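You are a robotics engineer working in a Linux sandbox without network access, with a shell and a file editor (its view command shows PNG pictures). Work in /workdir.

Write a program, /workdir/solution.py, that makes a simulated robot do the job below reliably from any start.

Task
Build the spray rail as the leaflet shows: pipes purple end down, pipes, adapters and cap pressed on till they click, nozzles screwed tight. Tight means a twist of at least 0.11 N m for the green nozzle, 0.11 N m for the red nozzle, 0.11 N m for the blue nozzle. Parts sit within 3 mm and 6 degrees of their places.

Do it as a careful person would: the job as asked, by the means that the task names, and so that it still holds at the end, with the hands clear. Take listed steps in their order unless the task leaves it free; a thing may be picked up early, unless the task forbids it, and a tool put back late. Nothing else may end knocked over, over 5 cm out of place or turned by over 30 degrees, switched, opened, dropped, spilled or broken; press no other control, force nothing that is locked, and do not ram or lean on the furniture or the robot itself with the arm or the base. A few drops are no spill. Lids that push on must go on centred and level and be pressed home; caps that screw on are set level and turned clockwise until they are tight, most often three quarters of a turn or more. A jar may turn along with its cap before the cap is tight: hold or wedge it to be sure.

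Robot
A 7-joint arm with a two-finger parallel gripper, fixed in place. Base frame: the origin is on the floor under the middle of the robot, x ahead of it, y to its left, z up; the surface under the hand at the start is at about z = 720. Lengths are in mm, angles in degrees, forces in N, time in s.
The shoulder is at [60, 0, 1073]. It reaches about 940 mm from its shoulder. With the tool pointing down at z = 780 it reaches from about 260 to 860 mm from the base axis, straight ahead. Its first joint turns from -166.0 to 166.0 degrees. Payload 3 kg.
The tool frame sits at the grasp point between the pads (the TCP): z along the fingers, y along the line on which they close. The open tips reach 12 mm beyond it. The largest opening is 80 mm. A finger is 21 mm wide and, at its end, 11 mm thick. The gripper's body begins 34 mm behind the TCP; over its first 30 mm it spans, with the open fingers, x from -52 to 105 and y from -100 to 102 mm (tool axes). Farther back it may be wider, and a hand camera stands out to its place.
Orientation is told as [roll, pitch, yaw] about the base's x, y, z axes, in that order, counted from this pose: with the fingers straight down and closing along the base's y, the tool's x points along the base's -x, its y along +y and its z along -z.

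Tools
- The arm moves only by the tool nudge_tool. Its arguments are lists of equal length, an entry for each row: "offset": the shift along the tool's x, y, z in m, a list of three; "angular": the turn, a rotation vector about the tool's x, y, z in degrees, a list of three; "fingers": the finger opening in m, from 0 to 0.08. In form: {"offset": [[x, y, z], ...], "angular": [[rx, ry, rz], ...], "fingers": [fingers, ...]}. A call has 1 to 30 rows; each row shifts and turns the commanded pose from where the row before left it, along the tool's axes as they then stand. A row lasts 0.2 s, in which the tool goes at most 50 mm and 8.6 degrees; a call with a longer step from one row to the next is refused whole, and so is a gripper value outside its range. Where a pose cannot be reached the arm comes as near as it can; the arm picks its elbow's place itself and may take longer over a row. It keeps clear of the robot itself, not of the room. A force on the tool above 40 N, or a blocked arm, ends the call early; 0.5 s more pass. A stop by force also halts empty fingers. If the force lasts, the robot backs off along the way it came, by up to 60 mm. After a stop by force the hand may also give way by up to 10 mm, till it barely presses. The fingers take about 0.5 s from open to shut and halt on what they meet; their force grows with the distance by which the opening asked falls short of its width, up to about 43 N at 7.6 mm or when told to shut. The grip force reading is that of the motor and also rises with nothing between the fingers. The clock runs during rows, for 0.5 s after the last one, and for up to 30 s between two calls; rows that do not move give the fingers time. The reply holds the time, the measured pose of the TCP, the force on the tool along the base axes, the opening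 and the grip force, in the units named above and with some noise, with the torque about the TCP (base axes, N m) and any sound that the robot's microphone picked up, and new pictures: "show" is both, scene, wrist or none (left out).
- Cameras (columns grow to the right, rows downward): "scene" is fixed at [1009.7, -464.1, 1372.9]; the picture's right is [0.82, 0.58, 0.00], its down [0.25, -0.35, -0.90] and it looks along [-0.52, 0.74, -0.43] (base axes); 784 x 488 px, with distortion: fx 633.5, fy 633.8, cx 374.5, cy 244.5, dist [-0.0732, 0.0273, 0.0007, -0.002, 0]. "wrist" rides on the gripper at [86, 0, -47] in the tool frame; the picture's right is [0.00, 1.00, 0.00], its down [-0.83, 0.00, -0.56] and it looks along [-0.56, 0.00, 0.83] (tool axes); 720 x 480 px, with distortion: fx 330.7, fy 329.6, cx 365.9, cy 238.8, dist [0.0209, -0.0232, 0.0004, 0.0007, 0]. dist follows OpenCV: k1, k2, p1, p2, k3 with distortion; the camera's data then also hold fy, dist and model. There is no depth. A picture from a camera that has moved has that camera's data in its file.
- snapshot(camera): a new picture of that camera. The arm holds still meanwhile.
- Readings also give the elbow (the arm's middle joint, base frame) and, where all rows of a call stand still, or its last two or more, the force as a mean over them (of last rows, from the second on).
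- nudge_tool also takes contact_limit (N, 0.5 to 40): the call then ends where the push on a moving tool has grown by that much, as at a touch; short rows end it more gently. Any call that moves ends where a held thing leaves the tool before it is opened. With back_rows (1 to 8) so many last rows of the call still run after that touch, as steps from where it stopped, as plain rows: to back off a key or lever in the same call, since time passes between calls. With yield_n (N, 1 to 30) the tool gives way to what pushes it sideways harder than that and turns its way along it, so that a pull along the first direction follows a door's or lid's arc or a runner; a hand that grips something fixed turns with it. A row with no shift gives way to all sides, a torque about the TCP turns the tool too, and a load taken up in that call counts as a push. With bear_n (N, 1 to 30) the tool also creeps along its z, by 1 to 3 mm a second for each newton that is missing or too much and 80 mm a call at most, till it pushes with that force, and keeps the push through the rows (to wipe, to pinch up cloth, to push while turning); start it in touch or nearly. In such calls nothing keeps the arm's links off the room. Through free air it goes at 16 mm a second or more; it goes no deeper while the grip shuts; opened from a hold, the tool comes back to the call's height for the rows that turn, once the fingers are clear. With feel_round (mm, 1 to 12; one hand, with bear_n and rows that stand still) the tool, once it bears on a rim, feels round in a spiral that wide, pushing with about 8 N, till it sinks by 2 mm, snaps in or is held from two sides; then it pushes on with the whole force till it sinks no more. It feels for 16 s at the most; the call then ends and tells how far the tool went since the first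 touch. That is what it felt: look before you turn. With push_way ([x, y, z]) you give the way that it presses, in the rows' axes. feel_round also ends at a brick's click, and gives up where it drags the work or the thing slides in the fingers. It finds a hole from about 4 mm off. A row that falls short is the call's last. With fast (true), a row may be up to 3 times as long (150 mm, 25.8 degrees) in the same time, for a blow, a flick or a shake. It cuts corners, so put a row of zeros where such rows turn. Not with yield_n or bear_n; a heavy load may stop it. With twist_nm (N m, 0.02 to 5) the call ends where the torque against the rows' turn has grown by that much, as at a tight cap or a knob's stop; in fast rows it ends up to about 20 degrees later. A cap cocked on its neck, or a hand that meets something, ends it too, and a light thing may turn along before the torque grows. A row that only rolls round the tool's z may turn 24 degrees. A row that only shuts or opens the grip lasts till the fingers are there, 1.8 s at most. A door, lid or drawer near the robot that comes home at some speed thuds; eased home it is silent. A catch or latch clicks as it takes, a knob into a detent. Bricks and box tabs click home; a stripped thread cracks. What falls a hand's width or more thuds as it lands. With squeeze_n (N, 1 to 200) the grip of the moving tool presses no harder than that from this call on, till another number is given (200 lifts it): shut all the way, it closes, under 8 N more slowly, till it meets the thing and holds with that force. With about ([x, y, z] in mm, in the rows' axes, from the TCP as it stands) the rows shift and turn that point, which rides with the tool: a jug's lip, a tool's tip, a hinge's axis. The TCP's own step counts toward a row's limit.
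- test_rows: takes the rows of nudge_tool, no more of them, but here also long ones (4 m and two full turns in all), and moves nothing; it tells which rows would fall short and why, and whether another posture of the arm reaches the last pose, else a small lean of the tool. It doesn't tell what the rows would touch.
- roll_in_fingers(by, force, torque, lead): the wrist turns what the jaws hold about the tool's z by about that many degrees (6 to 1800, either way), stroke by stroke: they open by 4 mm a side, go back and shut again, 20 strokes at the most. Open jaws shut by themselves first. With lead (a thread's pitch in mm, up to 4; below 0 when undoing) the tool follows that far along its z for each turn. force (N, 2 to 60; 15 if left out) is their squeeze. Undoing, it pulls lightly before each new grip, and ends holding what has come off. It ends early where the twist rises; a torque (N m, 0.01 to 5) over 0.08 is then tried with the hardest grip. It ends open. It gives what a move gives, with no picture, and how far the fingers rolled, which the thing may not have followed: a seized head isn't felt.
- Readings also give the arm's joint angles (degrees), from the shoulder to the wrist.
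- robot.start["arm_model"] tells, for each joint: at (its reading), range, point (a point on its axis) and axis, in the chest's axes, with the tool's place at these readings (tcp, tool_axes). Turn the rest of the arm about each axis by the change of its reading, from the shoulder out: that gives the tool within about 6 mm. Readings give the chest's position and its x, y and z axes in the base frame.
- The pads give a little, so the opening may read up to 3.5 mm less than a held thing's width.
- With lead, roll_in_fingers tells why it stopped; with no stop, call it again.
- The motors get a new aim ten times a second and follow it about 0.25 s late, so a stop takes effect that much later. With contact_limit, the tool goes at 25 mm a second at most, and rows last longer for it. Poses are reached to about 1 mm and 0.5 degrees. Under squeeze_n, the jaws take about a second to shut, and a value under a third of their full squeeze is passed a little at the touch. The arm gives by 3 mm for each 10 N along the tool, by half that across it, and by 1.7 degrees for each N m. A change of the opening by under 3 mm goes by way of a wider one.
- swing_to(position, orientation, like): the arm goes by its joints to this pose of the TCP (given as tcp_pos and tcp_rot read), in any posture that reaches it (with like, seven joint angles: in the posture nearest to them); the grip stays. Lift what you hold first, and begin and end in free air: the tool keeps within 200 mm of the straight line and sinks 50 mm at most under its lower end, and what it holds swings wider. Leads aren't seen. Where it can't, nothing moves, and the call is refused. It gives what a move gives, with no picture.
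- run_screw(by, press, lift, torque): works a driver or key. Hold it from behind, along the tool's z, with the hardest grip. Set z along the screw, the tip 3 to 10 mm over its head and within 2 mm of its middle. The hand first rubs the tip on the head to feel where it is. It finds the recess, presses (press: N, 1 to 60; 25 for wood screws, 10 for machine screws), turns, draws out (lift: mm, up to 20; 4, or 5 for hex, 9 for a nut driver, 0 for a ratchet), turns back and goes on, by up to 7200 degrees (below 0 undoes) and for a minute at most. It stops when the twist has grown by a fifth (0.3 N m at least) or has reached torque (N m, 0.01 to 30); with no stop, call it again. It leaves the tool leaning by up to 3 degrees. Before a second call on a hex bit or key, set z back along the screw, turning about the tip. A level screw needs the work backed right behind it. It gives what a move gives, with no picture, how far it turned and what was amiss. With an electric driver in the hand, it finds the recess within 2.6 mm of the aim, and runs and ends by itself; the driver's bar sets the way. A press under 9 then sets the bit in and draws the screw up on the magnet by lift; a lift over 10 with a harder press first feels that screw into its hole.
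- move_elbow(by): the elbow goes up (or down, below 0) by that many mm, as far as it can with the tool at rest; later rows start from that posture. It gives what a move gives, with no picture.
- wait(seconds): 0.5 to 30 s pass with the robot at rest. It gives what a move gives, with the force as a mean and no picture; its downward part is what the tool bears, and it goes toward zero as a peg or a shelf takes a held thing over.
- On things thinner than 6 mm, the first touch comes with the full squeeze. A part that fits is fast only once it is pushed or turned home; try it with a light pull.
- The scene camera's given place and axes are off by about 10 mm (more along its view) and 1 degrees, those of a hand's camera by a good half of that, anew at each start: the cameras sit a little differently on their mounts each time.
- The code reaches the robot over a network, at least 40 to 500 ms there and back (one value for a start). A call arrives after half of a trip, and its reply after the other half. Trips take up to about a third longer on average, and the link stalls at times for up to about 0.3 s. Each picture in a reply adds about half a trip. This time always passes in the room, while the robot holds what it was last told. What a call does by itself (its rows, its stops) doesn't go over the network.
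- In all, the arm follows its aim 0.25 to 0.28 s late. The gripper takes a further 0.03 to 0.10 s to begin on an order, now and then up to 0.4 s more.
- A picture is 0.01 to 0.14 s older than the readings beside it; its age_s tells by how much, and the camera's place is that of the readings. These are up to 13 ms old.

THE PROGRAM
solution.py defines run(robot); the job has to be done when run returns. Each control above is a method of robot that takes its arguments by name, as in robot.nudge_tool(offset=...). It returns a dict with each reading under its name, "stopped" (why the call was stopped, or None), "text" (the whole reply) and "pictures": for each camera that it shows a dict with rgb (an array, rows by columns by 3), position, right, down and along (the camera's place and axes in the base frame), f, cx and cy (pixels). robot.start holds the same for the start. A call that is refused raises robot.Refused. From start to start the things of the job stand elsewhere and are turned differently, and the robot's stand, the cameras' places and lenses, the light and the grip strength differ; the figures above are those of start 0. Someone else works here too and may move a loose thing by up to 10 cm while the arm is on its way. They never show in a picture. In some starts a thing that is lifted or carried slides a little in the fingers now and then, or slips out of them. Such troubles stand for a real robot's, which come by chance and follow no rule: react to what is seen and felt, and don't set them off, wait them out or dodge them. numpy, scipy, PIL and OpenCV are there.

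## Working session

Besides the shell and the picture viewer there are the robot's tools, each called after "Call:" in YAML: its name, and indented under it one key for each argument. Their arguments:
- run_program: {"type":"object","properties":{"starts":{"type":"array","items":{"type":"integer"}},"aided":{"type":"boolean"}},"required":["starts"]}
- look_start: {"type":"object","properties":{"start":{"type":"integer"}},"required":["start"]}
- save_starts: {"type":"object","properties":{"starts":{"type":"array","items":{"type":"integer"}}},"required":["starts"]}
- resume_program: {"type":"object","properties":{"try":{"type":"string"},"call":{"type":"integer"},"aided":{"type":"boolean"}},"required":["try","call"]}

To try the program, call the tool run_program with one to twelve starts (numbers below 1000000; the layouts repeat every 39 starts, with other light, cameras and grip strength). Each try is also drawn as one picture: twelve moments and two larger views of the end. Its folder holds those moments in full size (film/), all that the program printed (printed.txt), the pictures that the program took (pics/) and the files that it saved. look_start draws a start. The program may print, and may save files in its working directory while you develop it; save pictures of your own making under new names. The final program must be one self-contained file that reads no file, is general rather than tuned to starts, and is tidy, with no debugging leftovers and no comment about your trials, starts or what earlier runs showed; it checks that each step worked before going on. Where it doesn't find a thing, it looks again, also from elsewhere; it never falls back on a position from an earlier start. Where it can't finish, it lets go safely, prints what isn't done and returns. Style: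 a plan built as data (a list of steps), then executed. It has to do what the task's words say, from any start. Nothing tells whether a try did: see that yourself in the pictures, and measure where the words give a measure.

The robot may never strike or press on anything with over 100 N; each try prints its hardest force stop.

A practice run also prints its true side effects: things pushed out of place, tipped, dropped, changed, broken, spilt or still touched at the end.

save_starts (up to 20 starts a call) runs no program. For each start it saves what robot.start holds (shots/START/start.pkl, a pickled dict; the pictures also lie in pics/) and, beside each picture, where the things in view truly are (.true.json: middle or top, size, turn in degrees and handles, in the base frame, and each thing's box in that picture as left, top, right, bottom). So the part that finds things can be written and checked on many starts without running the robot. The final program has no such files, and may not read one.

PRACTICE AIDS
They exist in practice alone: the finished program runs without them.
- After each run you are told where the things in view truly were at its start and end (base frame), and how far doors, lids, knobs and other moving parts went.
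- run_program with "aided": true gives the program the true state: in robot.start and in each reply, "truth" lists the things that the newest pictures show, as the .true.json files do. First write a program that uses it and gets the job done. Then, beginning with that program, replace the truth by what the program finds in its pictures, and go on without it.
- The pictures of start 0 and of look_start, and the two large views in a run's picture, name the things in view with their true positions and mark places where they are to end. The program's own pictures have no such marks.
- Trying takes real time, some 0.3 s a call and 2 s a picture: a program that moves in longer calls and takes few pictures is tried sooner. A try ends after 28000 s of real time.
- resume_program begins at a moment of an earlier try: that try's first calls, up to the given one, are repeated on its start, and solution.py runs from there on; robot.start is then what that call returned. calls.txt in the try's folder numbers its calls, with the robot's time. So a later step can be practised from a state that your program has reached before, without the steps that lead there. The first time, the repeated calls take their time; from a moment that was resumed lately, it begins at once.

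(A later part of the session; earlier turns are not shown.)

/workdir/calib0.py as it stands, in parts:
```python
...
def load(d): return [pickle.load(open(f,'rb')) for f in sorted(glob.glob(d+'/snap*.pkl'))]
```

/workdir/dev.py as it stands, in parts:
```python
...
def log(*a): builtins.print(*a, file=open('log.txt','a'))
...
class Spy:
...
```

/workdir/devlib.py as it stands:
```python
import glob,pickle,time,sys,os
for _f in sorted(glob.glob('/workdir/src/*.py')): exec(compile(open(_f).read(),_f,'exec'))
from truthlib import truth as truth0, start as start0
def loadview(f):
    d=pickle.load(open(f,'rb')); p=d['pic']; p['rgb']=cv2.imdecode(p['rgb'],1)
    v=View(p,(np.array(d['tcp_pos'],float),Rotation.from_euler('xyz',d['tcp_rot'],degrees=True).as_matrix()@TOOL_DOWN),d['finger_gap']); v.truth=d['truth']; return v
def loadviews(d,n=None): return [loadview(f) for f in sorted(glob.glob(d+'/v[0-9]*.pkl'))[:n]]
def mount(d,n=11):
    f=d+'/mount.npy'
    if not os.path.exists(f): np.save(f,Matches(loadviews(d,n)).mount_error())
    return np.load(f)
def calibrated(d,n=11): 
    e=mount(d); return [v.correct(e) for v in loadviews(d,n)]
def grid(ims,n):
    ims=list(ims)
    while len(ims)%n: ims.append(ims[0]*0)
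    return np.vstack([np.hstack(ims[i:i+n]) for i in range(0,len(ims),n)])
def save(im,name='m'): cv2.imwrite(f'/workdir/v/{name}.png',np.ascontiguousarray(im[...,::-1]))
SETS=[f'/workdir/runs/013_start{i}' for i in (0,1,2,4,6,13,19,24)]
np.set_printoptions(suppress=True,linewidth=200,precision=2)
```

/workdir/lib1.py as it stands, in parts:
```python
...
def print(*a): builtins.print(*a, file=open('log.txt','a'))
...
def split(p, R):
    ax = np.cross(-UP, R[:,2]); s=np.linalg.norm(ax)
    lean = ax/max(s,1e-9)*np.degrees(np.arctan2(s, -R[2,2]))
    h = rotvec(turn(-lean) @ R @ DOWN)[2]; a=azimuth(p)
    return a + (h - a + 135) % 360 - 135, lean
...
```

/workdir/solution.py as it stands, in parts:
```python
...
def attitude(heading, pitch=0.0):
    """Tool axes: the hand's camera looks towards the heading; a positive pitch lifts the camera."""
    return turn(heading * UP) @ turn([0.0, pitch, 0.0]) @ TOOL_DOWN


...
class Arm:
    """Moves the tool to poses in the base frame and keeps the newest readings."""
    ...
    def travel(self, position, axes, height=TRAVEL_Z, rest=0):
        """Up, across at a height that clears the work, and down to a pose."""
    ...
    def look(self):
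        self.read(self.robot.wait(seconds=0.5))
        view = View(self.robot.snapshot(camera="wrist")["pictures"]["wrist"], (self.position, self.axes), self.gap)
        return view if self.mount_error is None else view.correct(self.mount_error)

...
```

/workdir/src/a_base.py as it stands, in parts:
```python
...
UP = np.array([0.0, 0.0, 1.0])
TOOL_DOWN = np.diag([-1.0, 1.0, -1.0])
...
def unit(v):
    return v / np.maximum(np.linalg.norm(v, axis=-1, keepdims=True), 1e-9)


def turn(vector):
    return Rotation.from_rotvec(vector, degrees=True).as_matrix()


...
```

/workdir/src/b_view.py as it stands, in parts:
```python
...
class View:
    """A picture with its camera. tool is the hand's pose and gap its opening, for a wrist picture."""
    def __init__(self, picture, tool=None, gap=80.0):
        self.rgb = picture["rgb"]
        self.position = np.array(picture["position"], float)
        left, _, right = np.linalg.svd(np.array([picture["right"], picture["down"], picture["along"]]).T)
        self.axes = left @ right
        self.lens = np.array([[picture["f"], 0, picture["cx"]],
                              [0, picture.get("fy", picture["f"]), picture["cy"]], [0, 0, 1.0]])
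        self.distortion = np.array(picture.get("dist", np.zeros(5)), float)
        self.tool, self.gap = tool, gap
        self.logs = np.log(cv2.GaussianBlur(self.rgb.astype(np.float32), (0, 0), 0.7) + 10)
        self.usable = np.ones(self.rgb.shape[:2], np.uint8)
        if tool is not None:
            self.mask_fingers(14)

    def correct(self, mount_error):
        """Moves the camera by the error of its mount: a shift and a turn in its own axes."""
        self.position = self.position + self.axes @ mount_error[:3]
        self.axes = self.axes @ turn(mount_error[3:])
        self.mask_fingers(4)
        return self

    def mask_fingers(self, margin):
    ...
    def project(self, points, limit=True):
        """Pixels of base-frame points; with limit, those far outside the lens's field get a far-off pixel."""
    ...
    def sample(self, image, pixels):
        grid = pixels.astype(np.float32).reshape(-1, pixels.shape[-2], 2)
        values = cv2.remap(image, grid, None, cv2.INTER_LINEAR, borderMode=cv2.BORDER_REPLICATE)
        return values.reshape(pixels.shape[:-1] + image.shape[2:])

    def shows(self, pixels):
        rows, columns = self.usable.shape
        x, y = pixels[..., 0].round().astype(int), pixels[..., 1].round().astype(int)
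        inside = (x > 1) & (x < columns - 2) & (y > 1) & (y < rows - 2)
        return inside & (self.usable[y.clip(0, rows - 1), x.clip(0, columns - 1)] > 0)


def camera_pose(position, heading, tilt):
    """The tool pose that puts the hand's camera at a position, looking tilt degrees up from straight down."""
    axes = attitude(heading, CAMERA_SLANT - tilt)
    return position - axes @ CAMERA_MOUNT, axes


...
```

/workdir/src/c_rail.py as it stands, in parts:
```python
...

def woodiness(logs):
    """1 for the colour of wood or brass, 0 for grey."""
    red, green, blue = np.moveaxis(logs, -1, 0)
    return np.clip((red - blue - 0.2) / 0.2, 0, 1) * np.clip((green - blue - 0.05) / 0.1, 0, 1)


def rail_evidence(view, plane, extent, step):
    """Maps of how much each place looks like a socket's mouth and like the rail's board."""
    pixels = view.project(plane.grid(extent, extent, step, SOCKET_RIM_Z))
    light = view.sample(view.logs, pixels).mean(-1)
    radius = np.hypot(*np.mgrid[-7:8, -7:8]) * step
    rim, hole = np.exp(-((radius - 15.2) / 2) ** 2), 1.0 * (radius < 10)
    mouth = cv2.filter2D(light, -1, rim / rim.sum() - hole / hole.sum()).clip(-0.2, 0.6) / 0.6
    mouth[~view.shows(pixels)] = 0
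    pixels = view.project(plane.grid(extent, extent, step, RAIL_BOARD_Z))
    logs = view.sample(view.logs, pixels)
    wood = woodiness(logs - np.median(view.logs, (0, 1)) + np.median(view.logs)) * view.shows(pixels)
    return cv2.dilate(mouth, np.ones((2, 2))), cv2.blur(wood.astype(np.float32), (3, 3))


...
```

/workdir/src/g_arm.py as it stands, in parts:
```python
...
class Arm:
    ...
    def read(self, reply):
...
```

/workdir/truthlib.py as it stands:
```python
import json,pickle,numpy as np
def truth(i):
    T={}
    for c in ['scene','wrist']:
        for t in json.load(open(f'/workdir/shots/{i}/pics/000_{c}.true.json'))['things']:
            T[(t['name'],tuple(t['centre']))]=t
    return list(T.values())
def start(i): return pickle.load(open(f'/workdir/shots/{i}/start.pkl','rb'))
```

View /workdir/v/m.png

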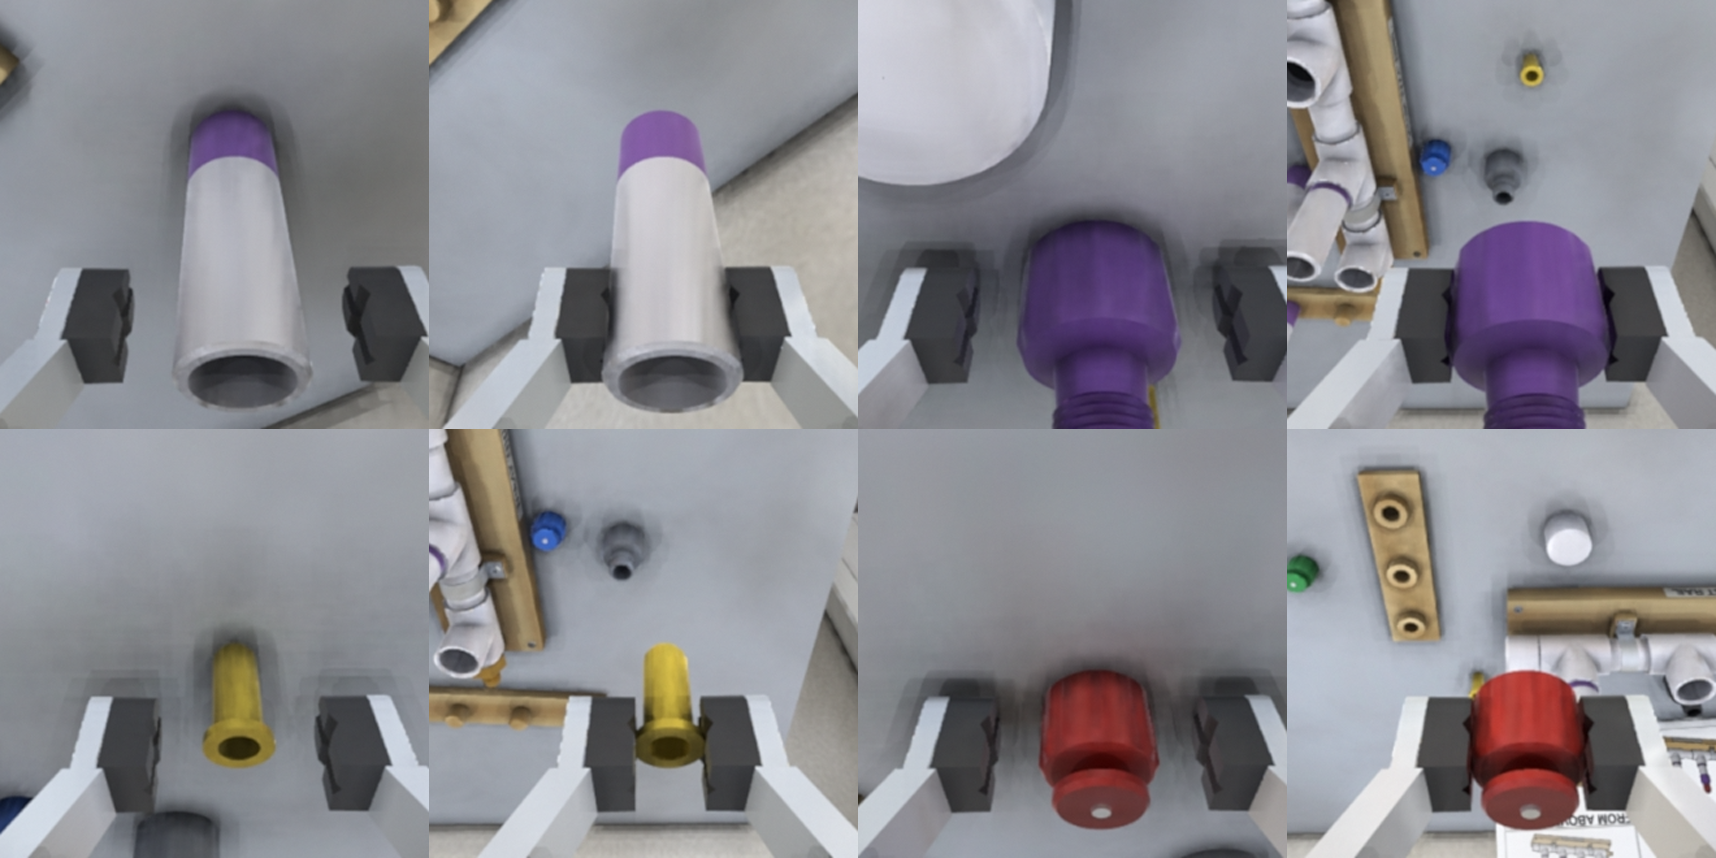

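```bash
cd /workdir; cat > src/e_shape.py <<'E'
# ---------------------------------------------------------------- the parts' shapes

class Shape:
    """A solid of revolution. Its section is a ring of (radius, height, paint of the face that begins there)."""

    def __init__(self, kind, section):
        self.kind = kind
        self.corners = np.array([corner[:2] for corner in section], float)
        self.paints = [corner[2] for corner in section]
        self.radius, self.height = self.corners.max(0)
        solid = np.zeros((5 * int(self.height + 4), 5 * int(self.radius + 3)), np.uint8)
        cv2.fillPoly(solid, [(5 * (self.corners + [0, 2])).round().astype(np.int32)], 1)
        self.solid = cv2.erode(solid, np.ones((3, 3), np.uint8))
        self.faces = list(zip(self.corners, np.roll(self.corners, -1, 0), self.paints))

    def in_sight(self, points, eye):
        """Which of its own points the solid does not hide from the eye."""
        steps = np.arange(0.8, np.hypot(self.height, 2 * self.radius), 1.2)[:, None, None]
        along = points + steps * unit(eye - points)
        rows = (5 * (along[..., 2] + 2)).round().astype(int).clip(0, self.solid.shape[0] - 1)
        columns = (5 * np.hypot(along[..., 0], along[..., 1])).round().astype(int).clip(0, self.solid.shape[1] - 1)
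        return ~self.solid[rows, columns].any(0)

    def outline(self, eye):
        """Points and directions of the rims and flanks seen from an eye in the shape's own x-z plane."""
        points, directions = [], []
        for start, end, _ in self.faces:
            if start[0] > 0:
                angles = np.linspace(0, 2 * np.pi, int(12 + 1.6 * start[0]), endpoint=False)
                points.append(revolve(start, angles))
                directions.append(revolve([1, 0], angles + np.pi / 2))
            widening, rise = end - start
            if rise > 0:
                grazing = (start[0] + widening / rise * (eye[2] - start[1])) / max(eye[0], 1e-3)
                shares = np.linspace(0, 1, int(min(rise / 2.5, 14)) + 3)[1:-1, None]
                for angle in (np.arccos(grazing), -np.arccos(grazing)) if abs(grazing) < 1 else ():
                    points.append(revolve(start + shares * (end - start), angle))
                    directions.append(revolve(unit(end - start) + 0 * shares, angle))
        points, directions = np.vstack(points), np.vstack(directions)
        seen = self.in_sight(points, eye)
        return points[seen], directions[seen]

    def patches(self, eye):
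        """Points on the painted faces that turn towards the eye, with their paints."""
        points, paints = [], []
        for start, end, paint in self.faces:
            length = np.linalg.norm(end - start)
            shares = np.linspace(0, 1, int(min(length / 5, 5)) + 3)[1:-1, None, None]
            angles = np.linspace(0, 2 * np.pi, 14, endpoint=False)
            face = revolve(start + shares * (end - start), angles)
            normals = revolve((end - start)[::-1] * [1, -1] / length, angles)
            face = face[(normals * unit(eye - face)).sum(-1) > 0.15]
            if paint:
                points.append(face)
                paints += [paint] * len(face)
        points = np.vstack(points)
        seen = self.in_sight(points, eye)
        return points[seen], np.array(paints)[seen]


def revolve(corners, angles):
    radius, height, angles = np.broadcast_arrays(*np.moveaxis(np.asarray(corners, float), -1, 0), angles)
    return np.stack([radius * np.cos(angles), radius * np.sin(angles), height], -1)


def pipe(length):
    return Shape("pipe", [(10.3, 0, None), (13.35, 0, "purple"), (13.35, 22, "white"), (13.35, length, "white"),
                          (10.3, length, "hollow")])


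def adapter(paint):
    return Shape("adapter", [(13.4, 0, paint), (16.7, 0, paint), (16.7, 22, paint), (9, 26, paint), (9, 42, paint),
                             (6.2, 42, "dark"), (6.2, 19, paint), (13.4, 19, "dark")])


def nozzle(paint):
    return Shape("nozzle", [(9.3, 0, paint), (12.3, 0, paint), (12.3, 15, paint), (8, 17, None), (8, 20, None),
                            (10, 20, paint), (10, 23, paint), (2, 23, "white"), (0, 23, None), (0, 12, None), (9.3, 12, None)])


SCREEN = Shape("screen", [(0, 0, "yellow"), (5.5, 0, "yellow"), (5.5, 24, "yellow"), (8, 24, "yellow"),
                          (8, 26, "yellow"), (4.2, 26, "dark"), (4.2, 2, "dark"), (0, 2, None)])
CAP = Shape("cap", [(13.4, 0, "white"), (16.7, 0, "white"), (16.7, 25, "white"), (15, 27, "white"), (0, 27, None),
                    (0, 19, None), (13.4, 19, None)])
SOCKET = Shape("socket", [(13.4, 0, None), (16.7, 0, "white"), (16.7, 12, "white"), (13.4, 12, "hollow")])


@dataclass
class Pose:
    foot: np.ndarray
    axis: np.ndarray

    def at(self, height):
        return self.foot + height * self.axis

    def facing(self, eye):
        """Axes of the shape whose x-z plane holds the eye, and the eye in these axes."""
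        side = unit(np.cross(self.axis, eye - self.foot + 1e-3))
        axes = np.c_[np.cross(side, self.axis), side, self.axis]
        return axes, (eye - self.foot) @ axes
E
cat >> devlib.py <<'E'
def lv(f):
    d=pickle.load(open(f,'rb'))
    return View(d['pictures']['wrist'],(np.array(d['tcp_pos'],float),Rotation.from_euler('xyz',d['tcp_rot'],degrees=True).as_matrix()@TOOL_DOWN),d['finger_gap'])
def overlay(v,shape,pose,size=300,half=None,dots=True):
    c=v.project(pose.at(shape.height/2)[None])[0]
    ax,eye=pose.facing(v.position); P,T=shape.outline(eye); px=v.project(pose.foot+P@ax.T)
    if half is None: half=np.abs(px-c).max()*1.35+4 if len(px) else 50
    k=size/(2*half); M=np.array([[k,0,size/2-k*c[0]],[0,k,size/2-k*c[1]]])
    im=cv2.warpAffine(v.rgb,M,(size,size),flags=cv2.INTER_CUBIC)
    if dots:
        for q in px@M[:,:2].T+M[:,2]: cv2.circle(im,tuple((q*8).round().astype(int)),9,(0,255,255),-1,cv2.LINE_AA,3)
    return im
def shape_of(n):
    if 'screen' in n: return SCREEN
    if 'cap' in n: return CAP
    if 'adapter' in n: return adapter(n.split()[0])
    if 'nozzle' in n: return nozzle(n.split()[0])
    return pipe(dict(long=125,medium=100,short=75,stub=52)[n.split()[0]])
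E
rm -f v/m.png; cat > t.py <<'E'
from devlib import *
e=mount(SETS[0]); print(e)
ims=[]
for k,n,xy in [('pre_0','short',(97,757)),('pre_2','purple adapter',(415,420)),('pre_5','screen',(364,451)),('pre_10','red nozzle',(444,292))]:
    v=lv(f'runs/007_start0/{k}.pkl').correct(e)
    ims.append(overlay(v,shape_of(n),Pose(np.array([*xy,720.]),UP),640))
save(grid(ims,2))
E
python t.py
```

```text
[-4.36 -0.63 -2.68  0.24 -0.14  0.42]
```

View /workdir/v/m.png

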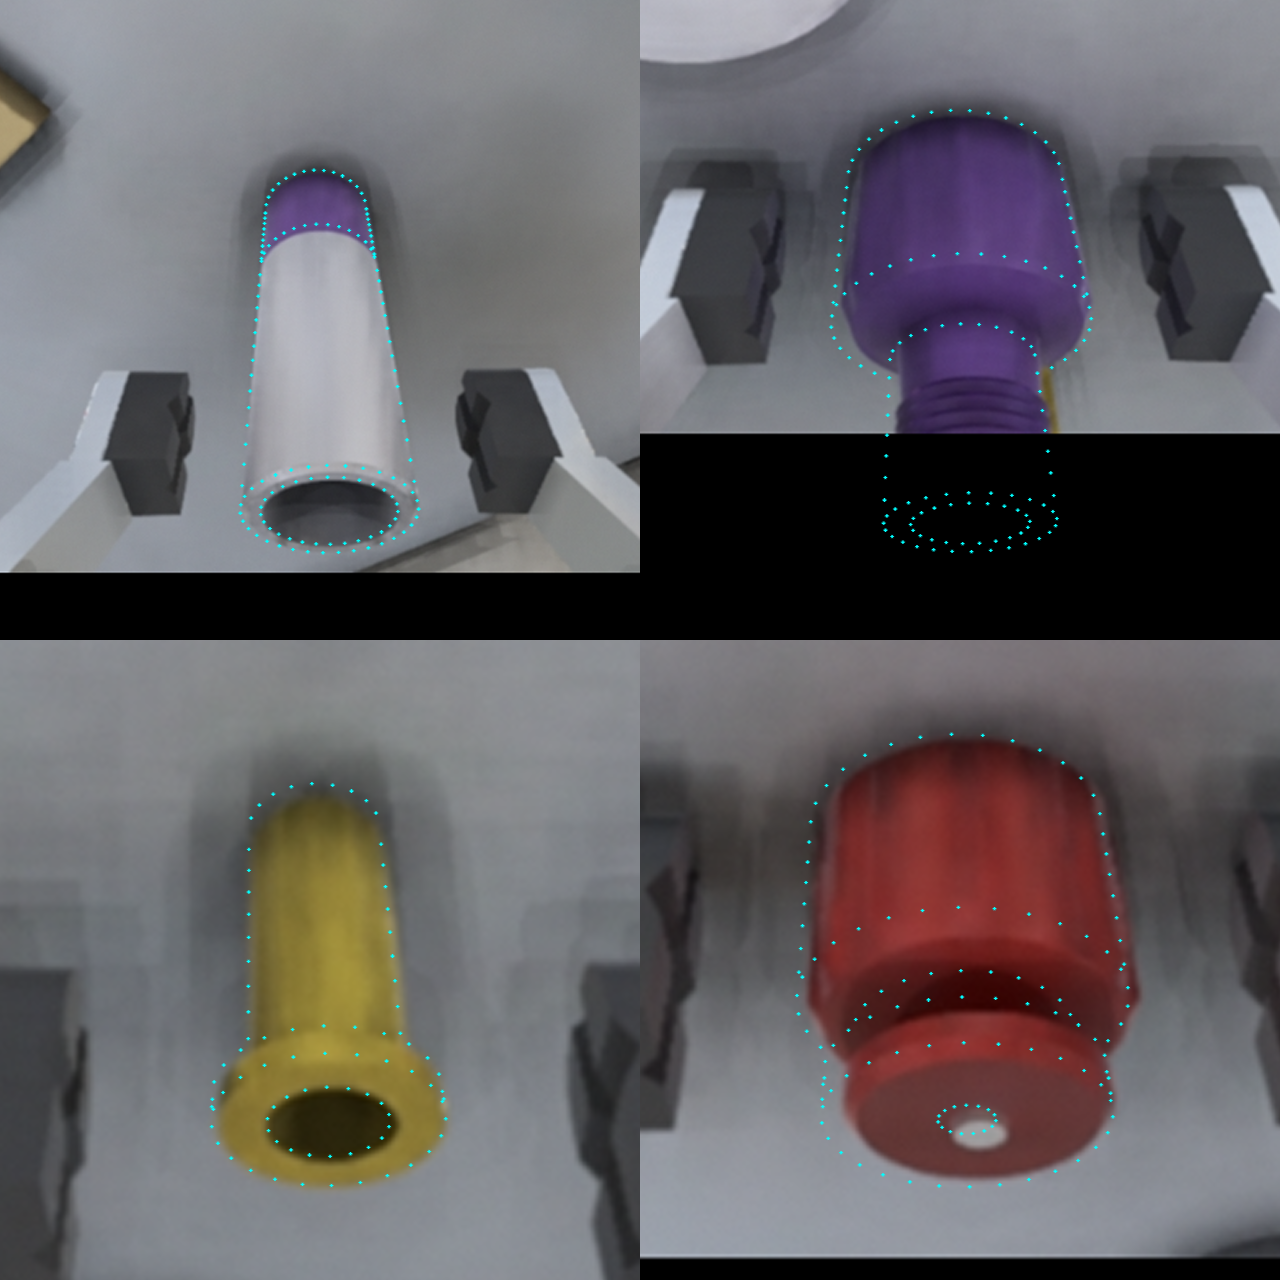

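```bash
cd /workdir; cat > t.py <<'E'
from devlib import *
from collections import defaultdict
for d in SETS:
    i=int(d.split('start')[-1]); vs=calibrated(d)
    med=np.array([np.median(v.logs[v.usable>0],0) for v in vs])
    base=np.median(med,0)
    print(i,'base',base,'lum per view',med.mean(1)-base.mean(), 'b-r',med[:,2]-med[:,0])
    S=defaultdict(list)
    for t in truth0(i):
        if t.get('tilt',0)>5 or not any(k in t['name'] for k in('riser','stub','adapter','nozzle','yellow','cap')): continue
        sh=shape_of(t['name']); pose=Pose(np.array([*t['centre'][:2],t['foot_top_z'][0]]),UP)
        for v in vs:
            ax,eye=pose.facing(v.position); P,pa=sh.patches(eye); px=v.project(pose.foot+P@ax.T); ok=v.shows(px)
            if not ok.any(): continue
            c=v.sample(v.logs,px)-base
            for p in set(pa): S[p+'/'+sh.kind]+=list(c[ok&(pa==p)])
    for k in sorted(S):
        c=np.array(S[k]); f=np.c_[c.mean(1),c[:,0]-c[:,1],c[:,2]-c[:,1]]
        q=np.percentile(f,[20,50,80],axis=0)
        if i in (0,1,6,13,24): print('   %-16s'%k,'lum',q[:,0],'r-g',q[:,1],'b-g',q[:,2])
E
python t.py
```

```text
0 base [5.11 5.14 5.18] lum per view [ 0.03 -0.09  0.   -0.05  0.02  0.01  0.08  0.06 -0.03 -0.07 -0.02] b-r [0.07 0.05 0.07 0.06 0.07 0.06 0.07 0.07 0.07 0.06 0.07]
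   black/adapter    lum [-1.25 -1.08 -0.77] r-g [-0.01  0.    0.01] b-g [-0.    0.01  0.02]
   blue/nozzle      lum [-0.97 -0.6  -0.43] r-g [-0.39 -0.33 -0.22] b-g [0.39 0.48 0.52]
   dark/adapter     lum [-1.77 -1.39 -1.04] r-g [-0.03  0.01  0.36] b-g [0.02 0.06 0.64]
   dark/screen      lum [-1.57 -1.14 -0.62] r-g [0.14 0.17 0.2 ] b-g [-1.37 -1.15 -0.96]
   green/nozzle     lum [-1.01 -0.64 -0.38] r-g [-0.62 -0.56 -0.4 ] b-g [-0.49 -0.44 -0.32]
   grey/adapter     lum [-0.71 -0.51 -0.38] r-g [-0.02 -0.02 -0.01] b-g [0.01 0.03 0.04]
   hollow/pipe      lum [-0.96 -0.68 -0.43] r-g [0.01 0.02 0.04] b-g [0.01 0.04 0.08]
   purple/adapter   lum [-0.83 -0.63 -0.44] r-g [0.19 0.29 0.33] b-g [0.36 0.48 0.54]
   purple/pipe      lum [-0.89 -0.67 -0.47] r-g [0.12 0.21 0.28] b-g [0.17 0.31 0.41]
   red/nozzle       lum [-0.98 -0.59 -0.39] r-g [0.58 0.79 0.89] b-g [-0.07 -0.04 -0.02]
   white/cap        lum [-0.26  0.26  0.3 ] r-g [0.01 0.02 0.02] b-g [-0.01 -0.    0.01]
   white/nozzle     lum [-0.08  0.05  0.16] r-g [-0.17 -0.07  0.27] b-g [-0.13 -0.02  0.18]
   white/pipe       lum [-0.1   0.08  0.17] r-g [0.02 0.02 0.03] b-g [-0.02 -0.01 -0.  ]
   yellow/screen    lum [-0.59 -0.3  -0.05] r-g [0.07 0.1  0.12] b-g [-0.71 -0.55 -0.31]
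1 base [4.86 4.84 4.9 ] lum per view [ 0.    0.01 -0.04 -0.07 -0.05 -0.04  0.08  0.01 -0.02  0.03  0.13] b-r [0.04 0.02 0.05 0.04 0.04 0.04 0.05 0.04 0.05 0.04 0.04]
   black/adapter    lum [-1.18 -1.04 -0.84] r-g [-0.    0.01  0.02] b-g [-0.02 -0.01  0.01]
   blue/nozzle      lum [-0.9  -0.55 -0.27] r-g [-0.38 -0.33 -0.21] b-g [0.36 0.48 0.52]
   dark/adapter     lum [-1.58 -1.29 -0.93] r-g [-0.04  0.03  0.32] b-g [0.03 0.09 0.52]
   dark/screen      lum [-1.4  -0.93 -0.53] r-g [0.13 0.17 0.21] b-g [-1.29 -1.13 -0.88]
   green/nozzle     lum [-0.65 -0.28 -0.07] r-g [-0.6  -0.5  -0.34] b-g [-0.53 -0.45 -0.31]
   grey/adapter     lum [-0.75 -0.55 -0.38] r-g [-0.03 -0.02 -0.01] b-g [0.02 0.04 0.05]
   hollow/pipe      lum [-0.77 -0.47 -0.14] r-g [0.01 0.02 0.03] b-g [-0.02  0.01  0.03]
   purple/adapter   lum [-0.77 -0.57 -0.32] r-g [0.15 0.27 0.31] b-g [0.27 0.44 0.51]
   purple/pipe      lum [-0.85 -0.69 -0.55] r-g [0.15 0.22 0.27] b-g [0.17 0.3  0.38]
   red/nozzle       lum [-0.9  -0.63 -0.34] r-g [0.45 0.75 0.9 ] b-g [-0.07 -0.04 -0.01]
   white/cap        lum [0.03 0.27 0.41] r-g [0.01 0.01 0.02] b-g [-0.04 -0.    0.01]
   white/nozzle     lum [-0.13  0.06  0.22] r-g [-0.19 -0.13  0.45] b-g [-0.16 -0.05  0.18]
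   white/pipe       lum [-0.02  0.11  0.22] r-g [0.01 0.02 0.03] b-g [-0.03 -0.01  0.  ]
   yellow/screen    lum [-0.71 -0.33 -0.03] r-g [0.04 0.11 0.13] b-g [-0.71 -0.5  -0.05]
2 base [4.9  4.91 5.  ] lum per view [-0.03  0.02 -0.04 -0.16  0.06  0.03  0.13  0.06  0.   -0.06 -0.04] b-r [0.11 0.08 0.1  0.03 0.1  0.08 0.1  0.08 0.1  0.09 0.1 ]
4 base [5.05 5.09 5.16] lum per view [-0.06 -0.03  0.01 -0.09  0.03  0.05  0.07  0.07 -0.06  0.   -0.02] b-r [0.12 0.09 0.12 0.1  0.12 0.12 0.11 0.11 0.12 0.11 0.11]
6 base [4.84 4.83 4.87] lum per view [-0.13  0.04  0.04 -0.05 -0.04 -0.13  0.17  0.09  0.    0.04 -0.03] b-r [ 0.02 -0.    0.03  0.02  0.01  0.02  0.03  0.03  0.03  0.02  0.02]
   black/adapter    lum [-1.17 -0.92 -0.55] r-g [0.01 0.03 0.04] b-g [-0.07 -0.05 -0.03]
   blue/nozzle      lum [-0.91 -0.54 -0.24] r-g [-0.38 -0.3  -0.13] b-g [0.27 0.46 0.53]
   dark/adapter     lum [-1.6  -1.21 -0.68] r-g [0.   0.08 0.38] b-g [-0.1  -0.03  0.67]
   dark/screen      lum [-1.28 -0.94 -0.54] r-g [0.15 0.18 0.22] b-g [-1.35 -1.1  -0.92]
   green/nozzle     lum [-0.84 -0.58 -0.34] r-g [-0.57 -0.49 -0.34] b-g [-0.49 -0.44 -0.33]
   grey/adapter     lum [-0.56 -0.11  0.36] r-g [-0.01 -0.    0.  ] b-g [-0.05 -0.03 -0.  ]
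   hollow/pipe      lum [-0.75 -0.5  -0.17] r-g [0.01 0.03 0.04] b-g [-0.04 -0.    0.02]
   purple/adapter   lum [-0.78 -0.59 -0.41] r-g [0.12 0.27 0.33] b-g [0.24 0.48 0.56]
   purple/pipe      lum [-0.83 -0.65 -0.47] r-g [0.11 0.2  0.27] b-g [0.15 0.28 0.38]
   red/nozzle       lum [-0.95 -0.65 -0.4 ] r-g [0.59 0.81 0.91] b-g [-0.09 -0.07 -0.03]
   white/cap        lum [-0.28  0.21  0.34] r-g [0.01 0.02 0.02] b-g [-0.02 -0.    0.  ]
   white/nozzle     lum [-0.11  0.03  0.17] r-g [-0.15 -0.09  0.35] b-g [-0.13 -0.02  0.18]
   white/pipe       lum [-0.05  0.11  0.27] r-g [0.01 0.02 0.03] b-g [-0.03 -0.02 -0.  ]
   yellow/screen    lum [-0.72 -0.27  0.03] r-g [0.04 0.1  0.13] b-g [-0.7  -0.52 -0.22]
13 base [5.16 5.13 5.17] lum per view [ 0.   -0.09 -0.06 -0.13  0.05 -0.05  0.06  0.03 -0.1   0.01  0.  ] b-r [ 0.01 -0.04  0.02 -0.06  0.01 -0.03  0.01  0.01  0.01  0.    0.01]
   black/adapter    lum [-1.1  -0.94 -0.39] r-g [-0.01  0.    0.01] b-g [-0.01  0.    0.01]
   blue/nozzle      lum [-0.89 -0.56 -0.41] r-g [-0.39 -0.34 -0.22] b-g [0.38 0.48 0.52]
   dark/adapter     lum [-1.6  -1.23 -0.92] r-g [-0.03  0.28  0.41] b-g [0.04 0.52 0.71]
   dark/screen      lum [-1.34 -1.   -0.54] r-g [0.15 0.19 0.22] b-g [-1.45 -1.21 -0.94]
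   green/nozzle     lum [-1.04 -0.68 -0.43] r-g [-0.62 -0.53 -0.39] b-g [-0.49 -0.43 -0.31]
   grey/adapter     lum [-0.7  -0.54 -0.41] r-g [-0.03 -0.02 -0.01] b-g [0.02 0.03 0.04]
   hollow/pipe      lum [-0.86 -0.54 -0.42] r-g [0.   0.01 0.03] b-g [0.02 0.03 0.04]
   purple/adapter   lum [-0.83 -0.63 -0.44] r-g [0.16 0.28 0.32] b-g [0.31 0.49 0.56]
   purple/pipe      lum [-0.83 -0.66 -0.5 ] r-g [0.17 0.24 0.29] b-g [0.23 0.35 0.43]
   red/nozzle       lum [-0.98 -0.68 -0.56] r-g [0.59 0.85 0.98] b-g [-0.1  -0.05 -0.02]
   white/cap        lum [-0.22  0.3   0.33] r-g [0.   0.01 0.01] b-g [-0.   -0.    0.01]
   white/nozzle     lum [-0.15 -0.02  0.12] r-g [-0.18 -0.08  0.37] b-g [-0.13 -0.04  0.18]
   white/pipe       lum [-0.01  0.11  0.18] r-g [0.01 0.01 0.02] b-g [-0.01 -0.    0.01]
   yellow/screen    lum [-0.7  -0.45 -0.09] r-g [0.08 0.11 0.12] b-g [-0.71 -0.57 -0.33]
19 base [5.03 5.   5.06] lum per view [-0.07  0.   -0.1  -0.1  -0.04  0.04  0.08  0.06 -0.07  0.05  0.02] b-r [0.06 0.03 0.06 0.07 0.05 0.05 0.07 0.06 0.06 0.06 0.06]
24 base [4.85 4.89 4.98] lum per view [-0.1  -0.14  0.03 -0.15 -0.23 -0.27  0.02  0.09  0.    0.01  0.11] b-r [0.13 0.1  0.13 0.12 0.11 0.13 0.13 0.13 0.13 0.11 0.12]
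   black/adapter    lum [-1.36 -1.1  -0.86] r-g [0.   0.01 0.03] b-g [-0.04 -0.01  0.01]
   blue/nozzle      lum [-0.88 -0.47 -0.22] r-g [-0.38 -0.3  -0.2 ] b-g [0.34 0.43 0.47]
   dark/adapter     lum [-1.79 -1.37 -0.96] r-g [-0.03  0.    0.39] b-g [0.01 0.05 0.51]
   dark/screen      lum [-1.5  -1.15 -0.73] r-g [0.14 0.17 0.2 ] b-g [-1.24 -1.05 -0.86]
   green/nozzle     lum [-0.94 -0.5  -0.08] r-g [-0.64 -0.53 -0.35] b-g [-0.56 -0.48 -0.34]
   grey/adapter     lum [-0.81 -0.59 -0.4 ] r-g [-0.02 -0.01 -0.  ] b-g [0.01 0.02 0.03]
   hollow/pipe      lum [-0.96 -0.76 -0.46] r-g [0.01 0.02 0.03] b-g [-0.02  0.01  0.02]
   purple/adapter   lum [-0.78 -0.52 -0.21] r-g [0.21 0.3  0.35] b-g [0.32 0.45 0.51]
   purple/pipe      lum [-0.88 -0.69 -0.52] r-g [0.16 0.24 0.29] b-g [0.23 0.34 0.42]
   red/nozzle       lum [-0.98 -0.56 -0.22] r-g [0.6  0.82 0.92] b-g [-0.12 -0.09 -0.05]
   white/cap        lum [-0.29  0.    0.31] r-g [0.01 0.02 0.02] b-g [-0.01 -0.    0.01]
   white/nozzle     lum [0.05 0.16 0.29] r-g [-0.24 -0.08  0.33] b-g [-0.26 -0.06  0.14]
   white/pipe       lum [-0.15  0.05  0.19] r-g [0.02 0.03 0.03] b-g [-0.03 -0.02 -0.01]
   yellow/screen    lum [-0.82 -0.51 -0.13] r-g [0.08 0.12 0.13] b-g [-0.72 -0.57 -0.33]
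```

```bash
cd /workdir; python - <<'E'
import re
s=open('src/b_view.py').read()
s=s.replace('''        self.logs = np.log(cv2.GaussianBlur(self.rgb.astype(np.float32), (0, 0), 0.7) + 10)
        self.usable = np.ones(self.rgb.shape[:2], np.uint8)
        if tool is not None:
            self.mask_fingers(14)
''','''        self.usable = np.ones(self.rgb.shape[:2], np.uint8)
        if tool is not None:
            self.mask_fingers(14)
        smooth = cv2.GaussianBlur(self.rgb.astype(np.float32), (0, 0), 0.7)
        logs = np.log(smooth + 10)
        self.colours = logs - np.median(logs[self.usable > 0], 0)
        self.edges = edge_tensor(smooth)
''')
s=s.replace('''def camera_pose(''','''def edge_tensor(image):
    """The colour gradient's products (xx, xy, yy), scaled so that a clear edge peaks near 1."""
    light = cv2.GaussianBlur(image, (0, 0), 3) + 25
    across, down = (cv2.Sobel(image, -1, *order) / (8 * light) for order in ((1, 0), (0, 1)))
    tensor = np.stack([across * across, across * down, down * down], -1).mean(2)
    peak = cv2.dilate(np.sqrt(tensor[..., 0] + tensor[..., 2]), np.ones((5, 5)))
    return tensor / (peak[..., None] + 0.02) ** 2


def camera_pose(''')
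open('src/b_view.py','w').write(s)
s=open('src/c_rail.py').read()
s=s.replace("view.sample(view.logs, pixels).mean(-1)","view.sample(view.colours, pixels).mean(-1)")
s=s.replace('''    logs = view.sample(view.logs, pixels)
    wood = woodiness(logs - np.median(view.logs, (0, 1)) + np.median(view.logs)) * view.shows(pixels)
''','''    wood = woodiness(view.sample(view.colours, pixels)) * view.shows(pixels)
''').replace('def woodiness(logs)','def woodiness(colours)').replace('np.moveaxis(logs','np.moveaxis(colours')
open('src/c_rail.py','w').write(s)
E
mv src/g_arm.py src/k_arm.py
cat > src/f_fit.py <<'E'
# ---------------------------------------------------------------- matching shapes to pictures

HUES = {"red": (-4, 16), "green": (-140, 18), "blue": (124, 18), "purple": (57, 16), "yellow": (-80, 9)}
SHADES = {"white": (-0.15, 9), "grey": (-0.9, -0.25), "black": (-9, -0.8), "hollow": (-9, -0.2), "dark": (-9, -0.6)}


def paint_match(colours, paint):
    """From 0 to 1, how well colours (logarithms, relative to the table) suit a paint."""
    red, green, blue = np.moveaxis(colours, -1, 0)
    chroma = (red - green) + 1j * (blue - green)
    if paint in HUES:
        hue, tolerance = HUES[paint]
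        miss = np.angle(chroma * np.exp(-1j * np.radians(hue)), deg=True) / tolerance
        return np.clip((abs(chroma) - 0.08) / 0.15, 0, 1) / (1 + miss ** 4)
    low, high = SHADES[paint]
    light = (red + green + blue) / 3
    shade = np.clip(0.5 + np.minimum(light - low, high - light) / 0.3, 0, 1)
    return shade if paint in ("dark", "hollow") else shade * np.clip((0.2 - abs(chroma)) / 0.1, 0, 1)


class Sighting:
    """The edges that a shape at a pose would show in one view."""

    def __init__(self, view, shape, pose):
        self.view, self.shape, self.pose = view, shape, pose
        self.axes, self.eye = pose.facing(view.position)
        points, directions = shape.outline(self.eye)
        points = pose.foot + points @ self.axes.T
        pixels = view.project(points)
        shown = view.shows(pixels)
        x, y = unit(view.project(points + 0.3 * directions @ self.axes.T) - pixels)[shown].T
        self.points, self.crossing = points[shown], np.c_[y * y, -2 * x * y, x * x]
        self.middle = pose.at(shape.height / 2)
        self.share = shown.mean()
        self.weight = self.share ** 2 / np.linalg.norm(view.position - self.middle)

    def edge_match(self, moves=np.zeros((1, 6))):
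        """How well the edges are met after each of these moves (a shift, and a small turn about the middle)."""
        moved = self.points + moves[:, None, :3] + np.cross(np.radians(moves[:, None, 3:]), self.points - self.middle)
        tensor = self.view.sample(self.view.edges, self.view.project(moved))
        across = np.maximum((tensor * self.crossing).sum(-1), 0)
        along = np.maximum(tensor[..., 0] + tensor[..., 2] - across, 0)
        return np.maximum(np.sqrt(across) - np.sqrt(along), 0).mean(1)

    def colour_match(self):
        points, paints = self.shape.patches(self.eye)
        pixels = self.view.project(self.pose.foot + points @ self.axes.T)
        colours, shown = self.view.sample(self.view.colours, pixels), self.view.shows(pixels)
        groups = [(colours[shown & (paints == paint)], paint) for paint in set(paints[shown])]
        matches = [paint_match(*group).mean() for group in groups]
        weights = [min(len(group[0]), 12) for group in groups]
        return np.exp(np.average(np.log(np.add(matches, 0.02)), weights=weights)) if groups else 0.0


def sightings(views, shape, pose, least=0.45):
    near = [view for view in views if (view.project(pose.at(shape.height / 2)[None]) > -900).all()]
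    return [seen for seen in (Sighting(view, shape, pose) for view in near) if seen.share > least]


def likeness(views, shape, pose):
    """From 0 to 1, how well the views that see it best bear out a shape at a pose; None if none sees it."""
    seen = sightings(views, shape, pose)
    if not seen:
        return None
    scores = np.array([sighting.edge_match()[0] * sighting.colour_match() for sighting in seen])
    best = np.argsort(-scores)[:int(np.ceil(0.65 * len(seen)))]
    return np.average(scores[best], weights=[seen[i].weight for i in best])


def freedoms(shifts=(), turns=()):
    """The ways a pose may be wrong: each a shift (mm) or a turn (degrees) of the size to be searched."""
    return np.array([[*shift, 0, 0, 0] for shift in shifts] + [[0, 0, 0, *vector] for vector in turns], float)


def fit(views, shape, pose, ways, rounds=4):
    """Slides and turns a pose along the given freedoms until its edges lie on those of the pictures."""
    ticks = np.linspace(-1, 1, {1: 9, 2: 9, 3: 7, 4: 5, 5: 3}[len(ways)])
    pattern = np.stack(np.meshgrid(*[ticks] * len(ways)), -1).reshape(-1, len(ways))
    moves = pattern @ ways
    for index in range(rounds):
        if index < 2:
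            seen, origin = sightings(views, shape, pose), np.zeros(6)
        if not seen:
            break
        origin = origin + moves[np.argmax(sum(s.weight * s.edge_match(origin + moves) for s in seen))]
        axis = turn(origin[3:]) @ seen[0].pose.axis
        pose = Pose(seen[0].middle + origin[:3] - shape.height / 2 * axis, axis)
        moves = moves * min(1.4 * (ticks[1] - ticks[0]), 0.7)
    return pose


def level_freedoms(size):
    return freedoms(size * np.eye(3)[:2])
E
cat > t.py <<'E'
from devlib import *
for d in SETS:
    i=int(d.split('start')[-1]); vs=calibrated(d); out=[]; t0=time.time()
    for t in truth0(i):
        if t.get('tilt',0)>5 or not any(k in t['name'] for k in('riser','stub','adapter','nozzle','yellow','cap')): continue
        sh=shape_of(t['name']); pose=Pose(np.array([*t['centre'][:2],t['foot_top_z'][0]]),UP)
        p=fit(vs,sh,Pose(pose.foot+[3,-2,0],UP),level_freedoms(6))
        p2=fit(vs,sh,p,freedoms(2*np.eye(3)))
        out.append('%-10s %s %s %.2f n%d'%(t['name'][:10],(p.foot-pose.foot)[:2],p2.foot-pose.foot,likeness(vs,sh,p),len(sightings(vs,sh,p))))
    print(i,time.time()-t0,mount(d)); 
    if i in (0,6,24): print('\n'.join(out))
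E
python t.py
```

```text
0 4.942429065704346 [-4.36 -0.63 -2.68  0.24 -0.14  0.42]
yellow scr [-0.06 -0.16] [-0.21 -0.16  0.38] 0.47 n7
yellow scr [ 0.12 -0.75] [ 0.12 -0.75  0.42] 0.59 n10
yellow scr [-0.34  0.14] [-0.49  0.14  0.21] 0.49 n7
long riser [-0.41 -0.09] [-0.41 -0.34  0.55] 0.47 n4
short rise [-0.25 -0.44] [-0.18 -0.51  0.22] 0.48 n3
medium ris [-0.12 -0.68] [-0.12 -0.75  0.15] 0.42 n8
stub pipe  [-0.41 -0.09] [-0.41 -0.09  0.31] 0.48 n9
black adap [-0.71 -0.5 ] [-0.4  -0.27 -1.06] 0.38 n9
purple ada [-0.12 -0.91] [-0.04 -0.98 -0.96] 0.37 n10
grey adapt [-0.18  0.02] [-0.42  0.26 -1.07] 0.31 n10
green nozz [-0.07  0.16] [-0.57  0.47  1.41] 0.14 n5
red nozzle [-0.46  0.09] [-0.69  0.26  1.19] 0.10 n7
blue nozzl [ 0.34 -0.32] [ 0.27 -0.48  0.91] 0.25 n10
flush cap  [-0.34  0.21] [-0.42  0.29  0.32] 0.42 n9
1 4.402268409729004 [-0.37 -0.81  3.72 -0.31  0.15 -0.2 ]
2 4.678316116333008 [-1.78 -4.14  2.66  0.03 -0.44  0.3 ]
4 4.728620529174805 [ 1.94 -0.59  4.99  0.61  0.27  0.01]
6 4.849535226821899 [-1.21 -0.17  0.4   0.35  0.28 -0.21]
yellow scr [-0.34 -0.56] [-0.42 -0.42  0.31] 0.40 n8
yellow scr [-0.41 -0.09] [-0.41 -0.09  0.07] 0.56 n9
yellow scr [-0.41  0.09] [-0.47  0.09  0.21] 0.50 n9
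long riser [-0.97  0.36] [-0.97  0.36  0.15] 0.53 n7
short rise [-0.71 -0.09] [-0.71 -0.09 -0.23] 0.48 n7
medium ris [-0.12 -0.5 ] [-0.12 -0.57  0.  ] 0.48 n9
stub pipe  [-0.46 -0.38] [-0.46 -0.38  0.  ] 0.50 n7
black adap [-0.18 -0.04] [-0.12 -0.11 -0.37] 0.29 n7
purple ada [-0.64 -0.1 ] [-0.58  0.25 -0.42] 0.39 n7
grey adapt [-0.18 -0.62] [-0.18 -0.62  0.  ] 0.21 n9
green nozz [-0.28 -0.78] [-0.34 -0.71  0.74] 0.21 n8
red nozzle [-1.09 -0.22] [-1.16 -0.08  0.57] 0.13 n10
blue nozzl [-0.18 -0.68] [-0.18 -0.62  0.07] 0.09 n7
flush cap  [-0.65 -0.25] [-0.51 -0.32 -0.29] 0.42 n7
13 4.3348376750946045 [-0.66  1.67 -1.26  0.42  0.15 -0.21]
19 5.232633352279663 [ 2.11 -1.59 -0.81 -0.06 -0.48  0.17]
24 5.012522220611572 [ 8.92  1.28  5.1  -0.22  0.17 -0.06]
yellow scr [ 0.06 -0.25] [ 0.06 -0.25  0.15] 0.51 n8
yellow scr [0.34 0.21] [0.26 0.21 0.15] 0.52 n6
yellow scr [ 0.34 -0.38] [ 0.26 -0.31  0.24] 0.51 n9
long riser [ 0.28 -0.09] [ 0.28 -0.09 -0.08] 0.49 n6
short rise [ 0.59 -0.22] [ 0.67 -0.23  0.01] 0.44 n4
medium ris [0.34 0.41] [0.34 0.41 0.  ] 0.50 n7
stub pipe  [0.18 0.02] [ 0.12  0.02 -0.14] 0.51 n10
black adap [1.1  0.24] [ 0.96  0.55 -0.54] 0.31 n9
purple ada [0.28 0.21] [ 0.28  0.21 -0.53] 0.34 n8
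grey adapt [0.52 0.09] [ 0.77  0.23 -1.58] 0.29 n10
green nozz [ 0.92 -0.25] [ 0.77 -0.17  0.73] 0.14 n9
red nozzle [ 0.41 -0.04] [0.33 0.03 0.59] 0.11 n9
blue nozzl [ 0.28 -0.44] [ 0.42 -0.37  0.42] 0.26 n8
flush cap  [0.17 0.14] [ 0.53  0.22 -0.5 ] 0.42 n6
```

```bash
cd /workdir; cat > build.sh <<'E'
#!/bin/bash
# usage: build.sh [extra.py ...]   (dev build with logging)
cd /workdir; cat src/*.py dev.py "$@" > solution.py; python -c "import ast;ast.parse(open('solution.py').read())"
E
chmod +x build.sh
cat > x.py <<'E'
def run(robot):
    robot=Spy(robot); arm=Arm(robot)
    for xy,top in [((479,389),747),((415,420),762),((444,292),743),((364,451),746),((328,366),772)]:
        for h,p,dz in [(-10,0,35),(70,-15,45),(160,0,50)]:
            ax=attitude(h,p); pos=np.array([*xy,max(top+dz,800)],float)
            if top<765 and h==-10: pos[2]=788
            arm.travel(pos,ax,height=880); arm.look()
    arm.travel(np.array([480.9,529.9,900]),attitude(135)); arm.look()
    arm.travel(np.array([480.9,529.9,850]),attitude(135),height=850); arm.look()
    arm.travel(np.array([480.9,529.9,880]),attitude(45),height=880); arm.look()
    arm.travel(np.array([400,400,1000.]),attitude(45))
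E
./build.sh x.py
```

```text
(no output)
```

Call:
run_program:
  starts: [0]
  aided: true

```text
start 0: the program ran to its end; ended at 149 s after 88 calls; force stops 0; side effects: none; picture: runs/014_start0/film.png
truly, at the start (base frame, mm): yellow screen middle [656.0, 458.0, 733.0], turned -30.0 degrees; yellow screen middle [364.0, 451.0, 733.0], turned 51.0 degrees; yellow screen middle [741.0, 476.0, 733.0], turned -130.0 degrees; long riser middle [339.0, 847.0, 792.0], turned -50.0 degrees; short riser middle [97.0, 757.0, 757.0], turned 99.0 degrees; medium riser middle [426.0, 673.0, 770.0], turned -76.0 degrees; stub pipe middle [328.0, 366.0, 746.0], turned -171.0 degrees; black adapter middle [515.0, 609.0, 741.0], turned -25.0 degrees; purple adapter middle [415.0, 420.0, 741.0], turned 105.0 degrees; grey adapter middle [307.0, 537.0, 741.0], turned 112.0 degrees; green nozzle middle [656.0, 259.0, 731.0], turned 88.0 degrees; red nozzle middle [444.0, 292.0, 731.0], turned 46.0 degrees; blue nozzle middle [358.0, 566.0, 731.0], turned 107.0 degrees; flush cap middle [479.0, 389.0, 733.0], turned -48.0 degrees; screen board middle [594.0, 318.0, 729.0], turned -45.0 degrees
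truly, at the end (base frame, mm): yellow screen middle [656.0, 458.0, 733.0], turned -30.0 degrees; yellow screen middle [364.0, 451.0, 733.0], turned 51.0 degrees; yellow screen middle [741.0, 476.0, 733.0], turned -130.0 degrees; long riser middle [339.0, 847.0, 792.0], turned -50.0 degrees; short riser middle [97.0, 757.0, 757.0], turned 99.0 degrees; medium riser middle [426.0, 673.0, 770.0], turned -76.0 degrees; stub pipe middle [328.0, 366.0, 746.0], turned -171.0 degrees; black adapter middle [515.0, 609.0, 741.0], turned -25.0 degrees; purple adapter middle [415.0, 420.0, 741.0], turned 105.0 degrees; grey adapter middle [307.0, 537.0, 741.0], turned 112.0 degrees; green nozzle middle [656.0, 259.0, 731.0], turned 88.0 degrees; red nozzle middle [444.0, 292.0, 731.0], turned 46.0 degrees; blue nozzle middle [358.0, 566.0, 731.0], turned 107.0 degrees; flush cap middle [479.0, 389.0, 733.0], turned -48.0 degrees; screen board middle [594.0, 318.0, 729.0], turned -45.0 degrees; spray rail leaflet middle [615.0, 742.0, 853.0], turned -40.0 degrees
```

```bash
cd /workdir; rm -f v/m.png; cat > t.py <<'E'
from devlib import *
e=mount(SETS[0]); vs=[v.correct(e) for v in loadviews('runs/014_start0')]
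ims=[]
for k,(n,xy) in enumerate([('cap',(479,389)),('purple adapter',(415,420)),('red nozzle',(444,292)),('screen',(364,451)),('stub',(328,366))]):
    sh=shape_of(n); p=fit(vs[3*k:3*k+3],sh,Pose(np.array([*xy,720.]),UP),level_freedoms(2)); print(n,p.foot,[fit([v],sh,p,level_freedoms(2)).foot[:2]-p.foot[:2] for v in vs[3*k:3*k+3]])
    for v in vs[3*k:3*k+3]: ims.append(overlay(v,sh,p,380))
p=fit(vs[15:],SOCKET,Pose(np.array([480.9,529.9,785]),UP),level_freedoms(2)); print(p)
ims+=[overlay(v,SOCKET,p,380) for v in vs[15:]]
save(grid([ims[3*j+i] for i in range(3) for j in range(6)][:18],6)[:, :, :])
im=cv2.imread('v/m.png'); cv2.imwrite('v/m.png',np.vstack([im[:, :1140],im[:,1140:]]).reshape(-1,1140,3) if 0 else im)
E
python t.py
```

```text
cap [478.58 389.54 720.  ] [array([ 0.13, -0.02]), array([0.15, 0.5 ]), array([-0.44,  0.07])]
purple adapter [414.46 419.58 720.  ] [array([-1.  ,  0.02]), array([-0.24, -1.35]), array([-0.52,  0.06])]
red nozzle [442.46 292.39 720.  ] [array([ 2.11, -0.48]), array([ 0.52, -1.68]), array([-0.09,  0.35])]
screen [364.06 450.65 720.  ] [array([ 0.14, -0.04]), array([0.29, 0.29]), array([-0.58,  0.1 ])]
stub [327.46 366.2  720.  ] [array([ 0.5 , -0.22]), array([0.  , 0.18]), array([-0.35,  0.21])]
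Pose(foot=array([480.51, 530.61, 785.  ]), axis=array([0., 0., 1.]))
```

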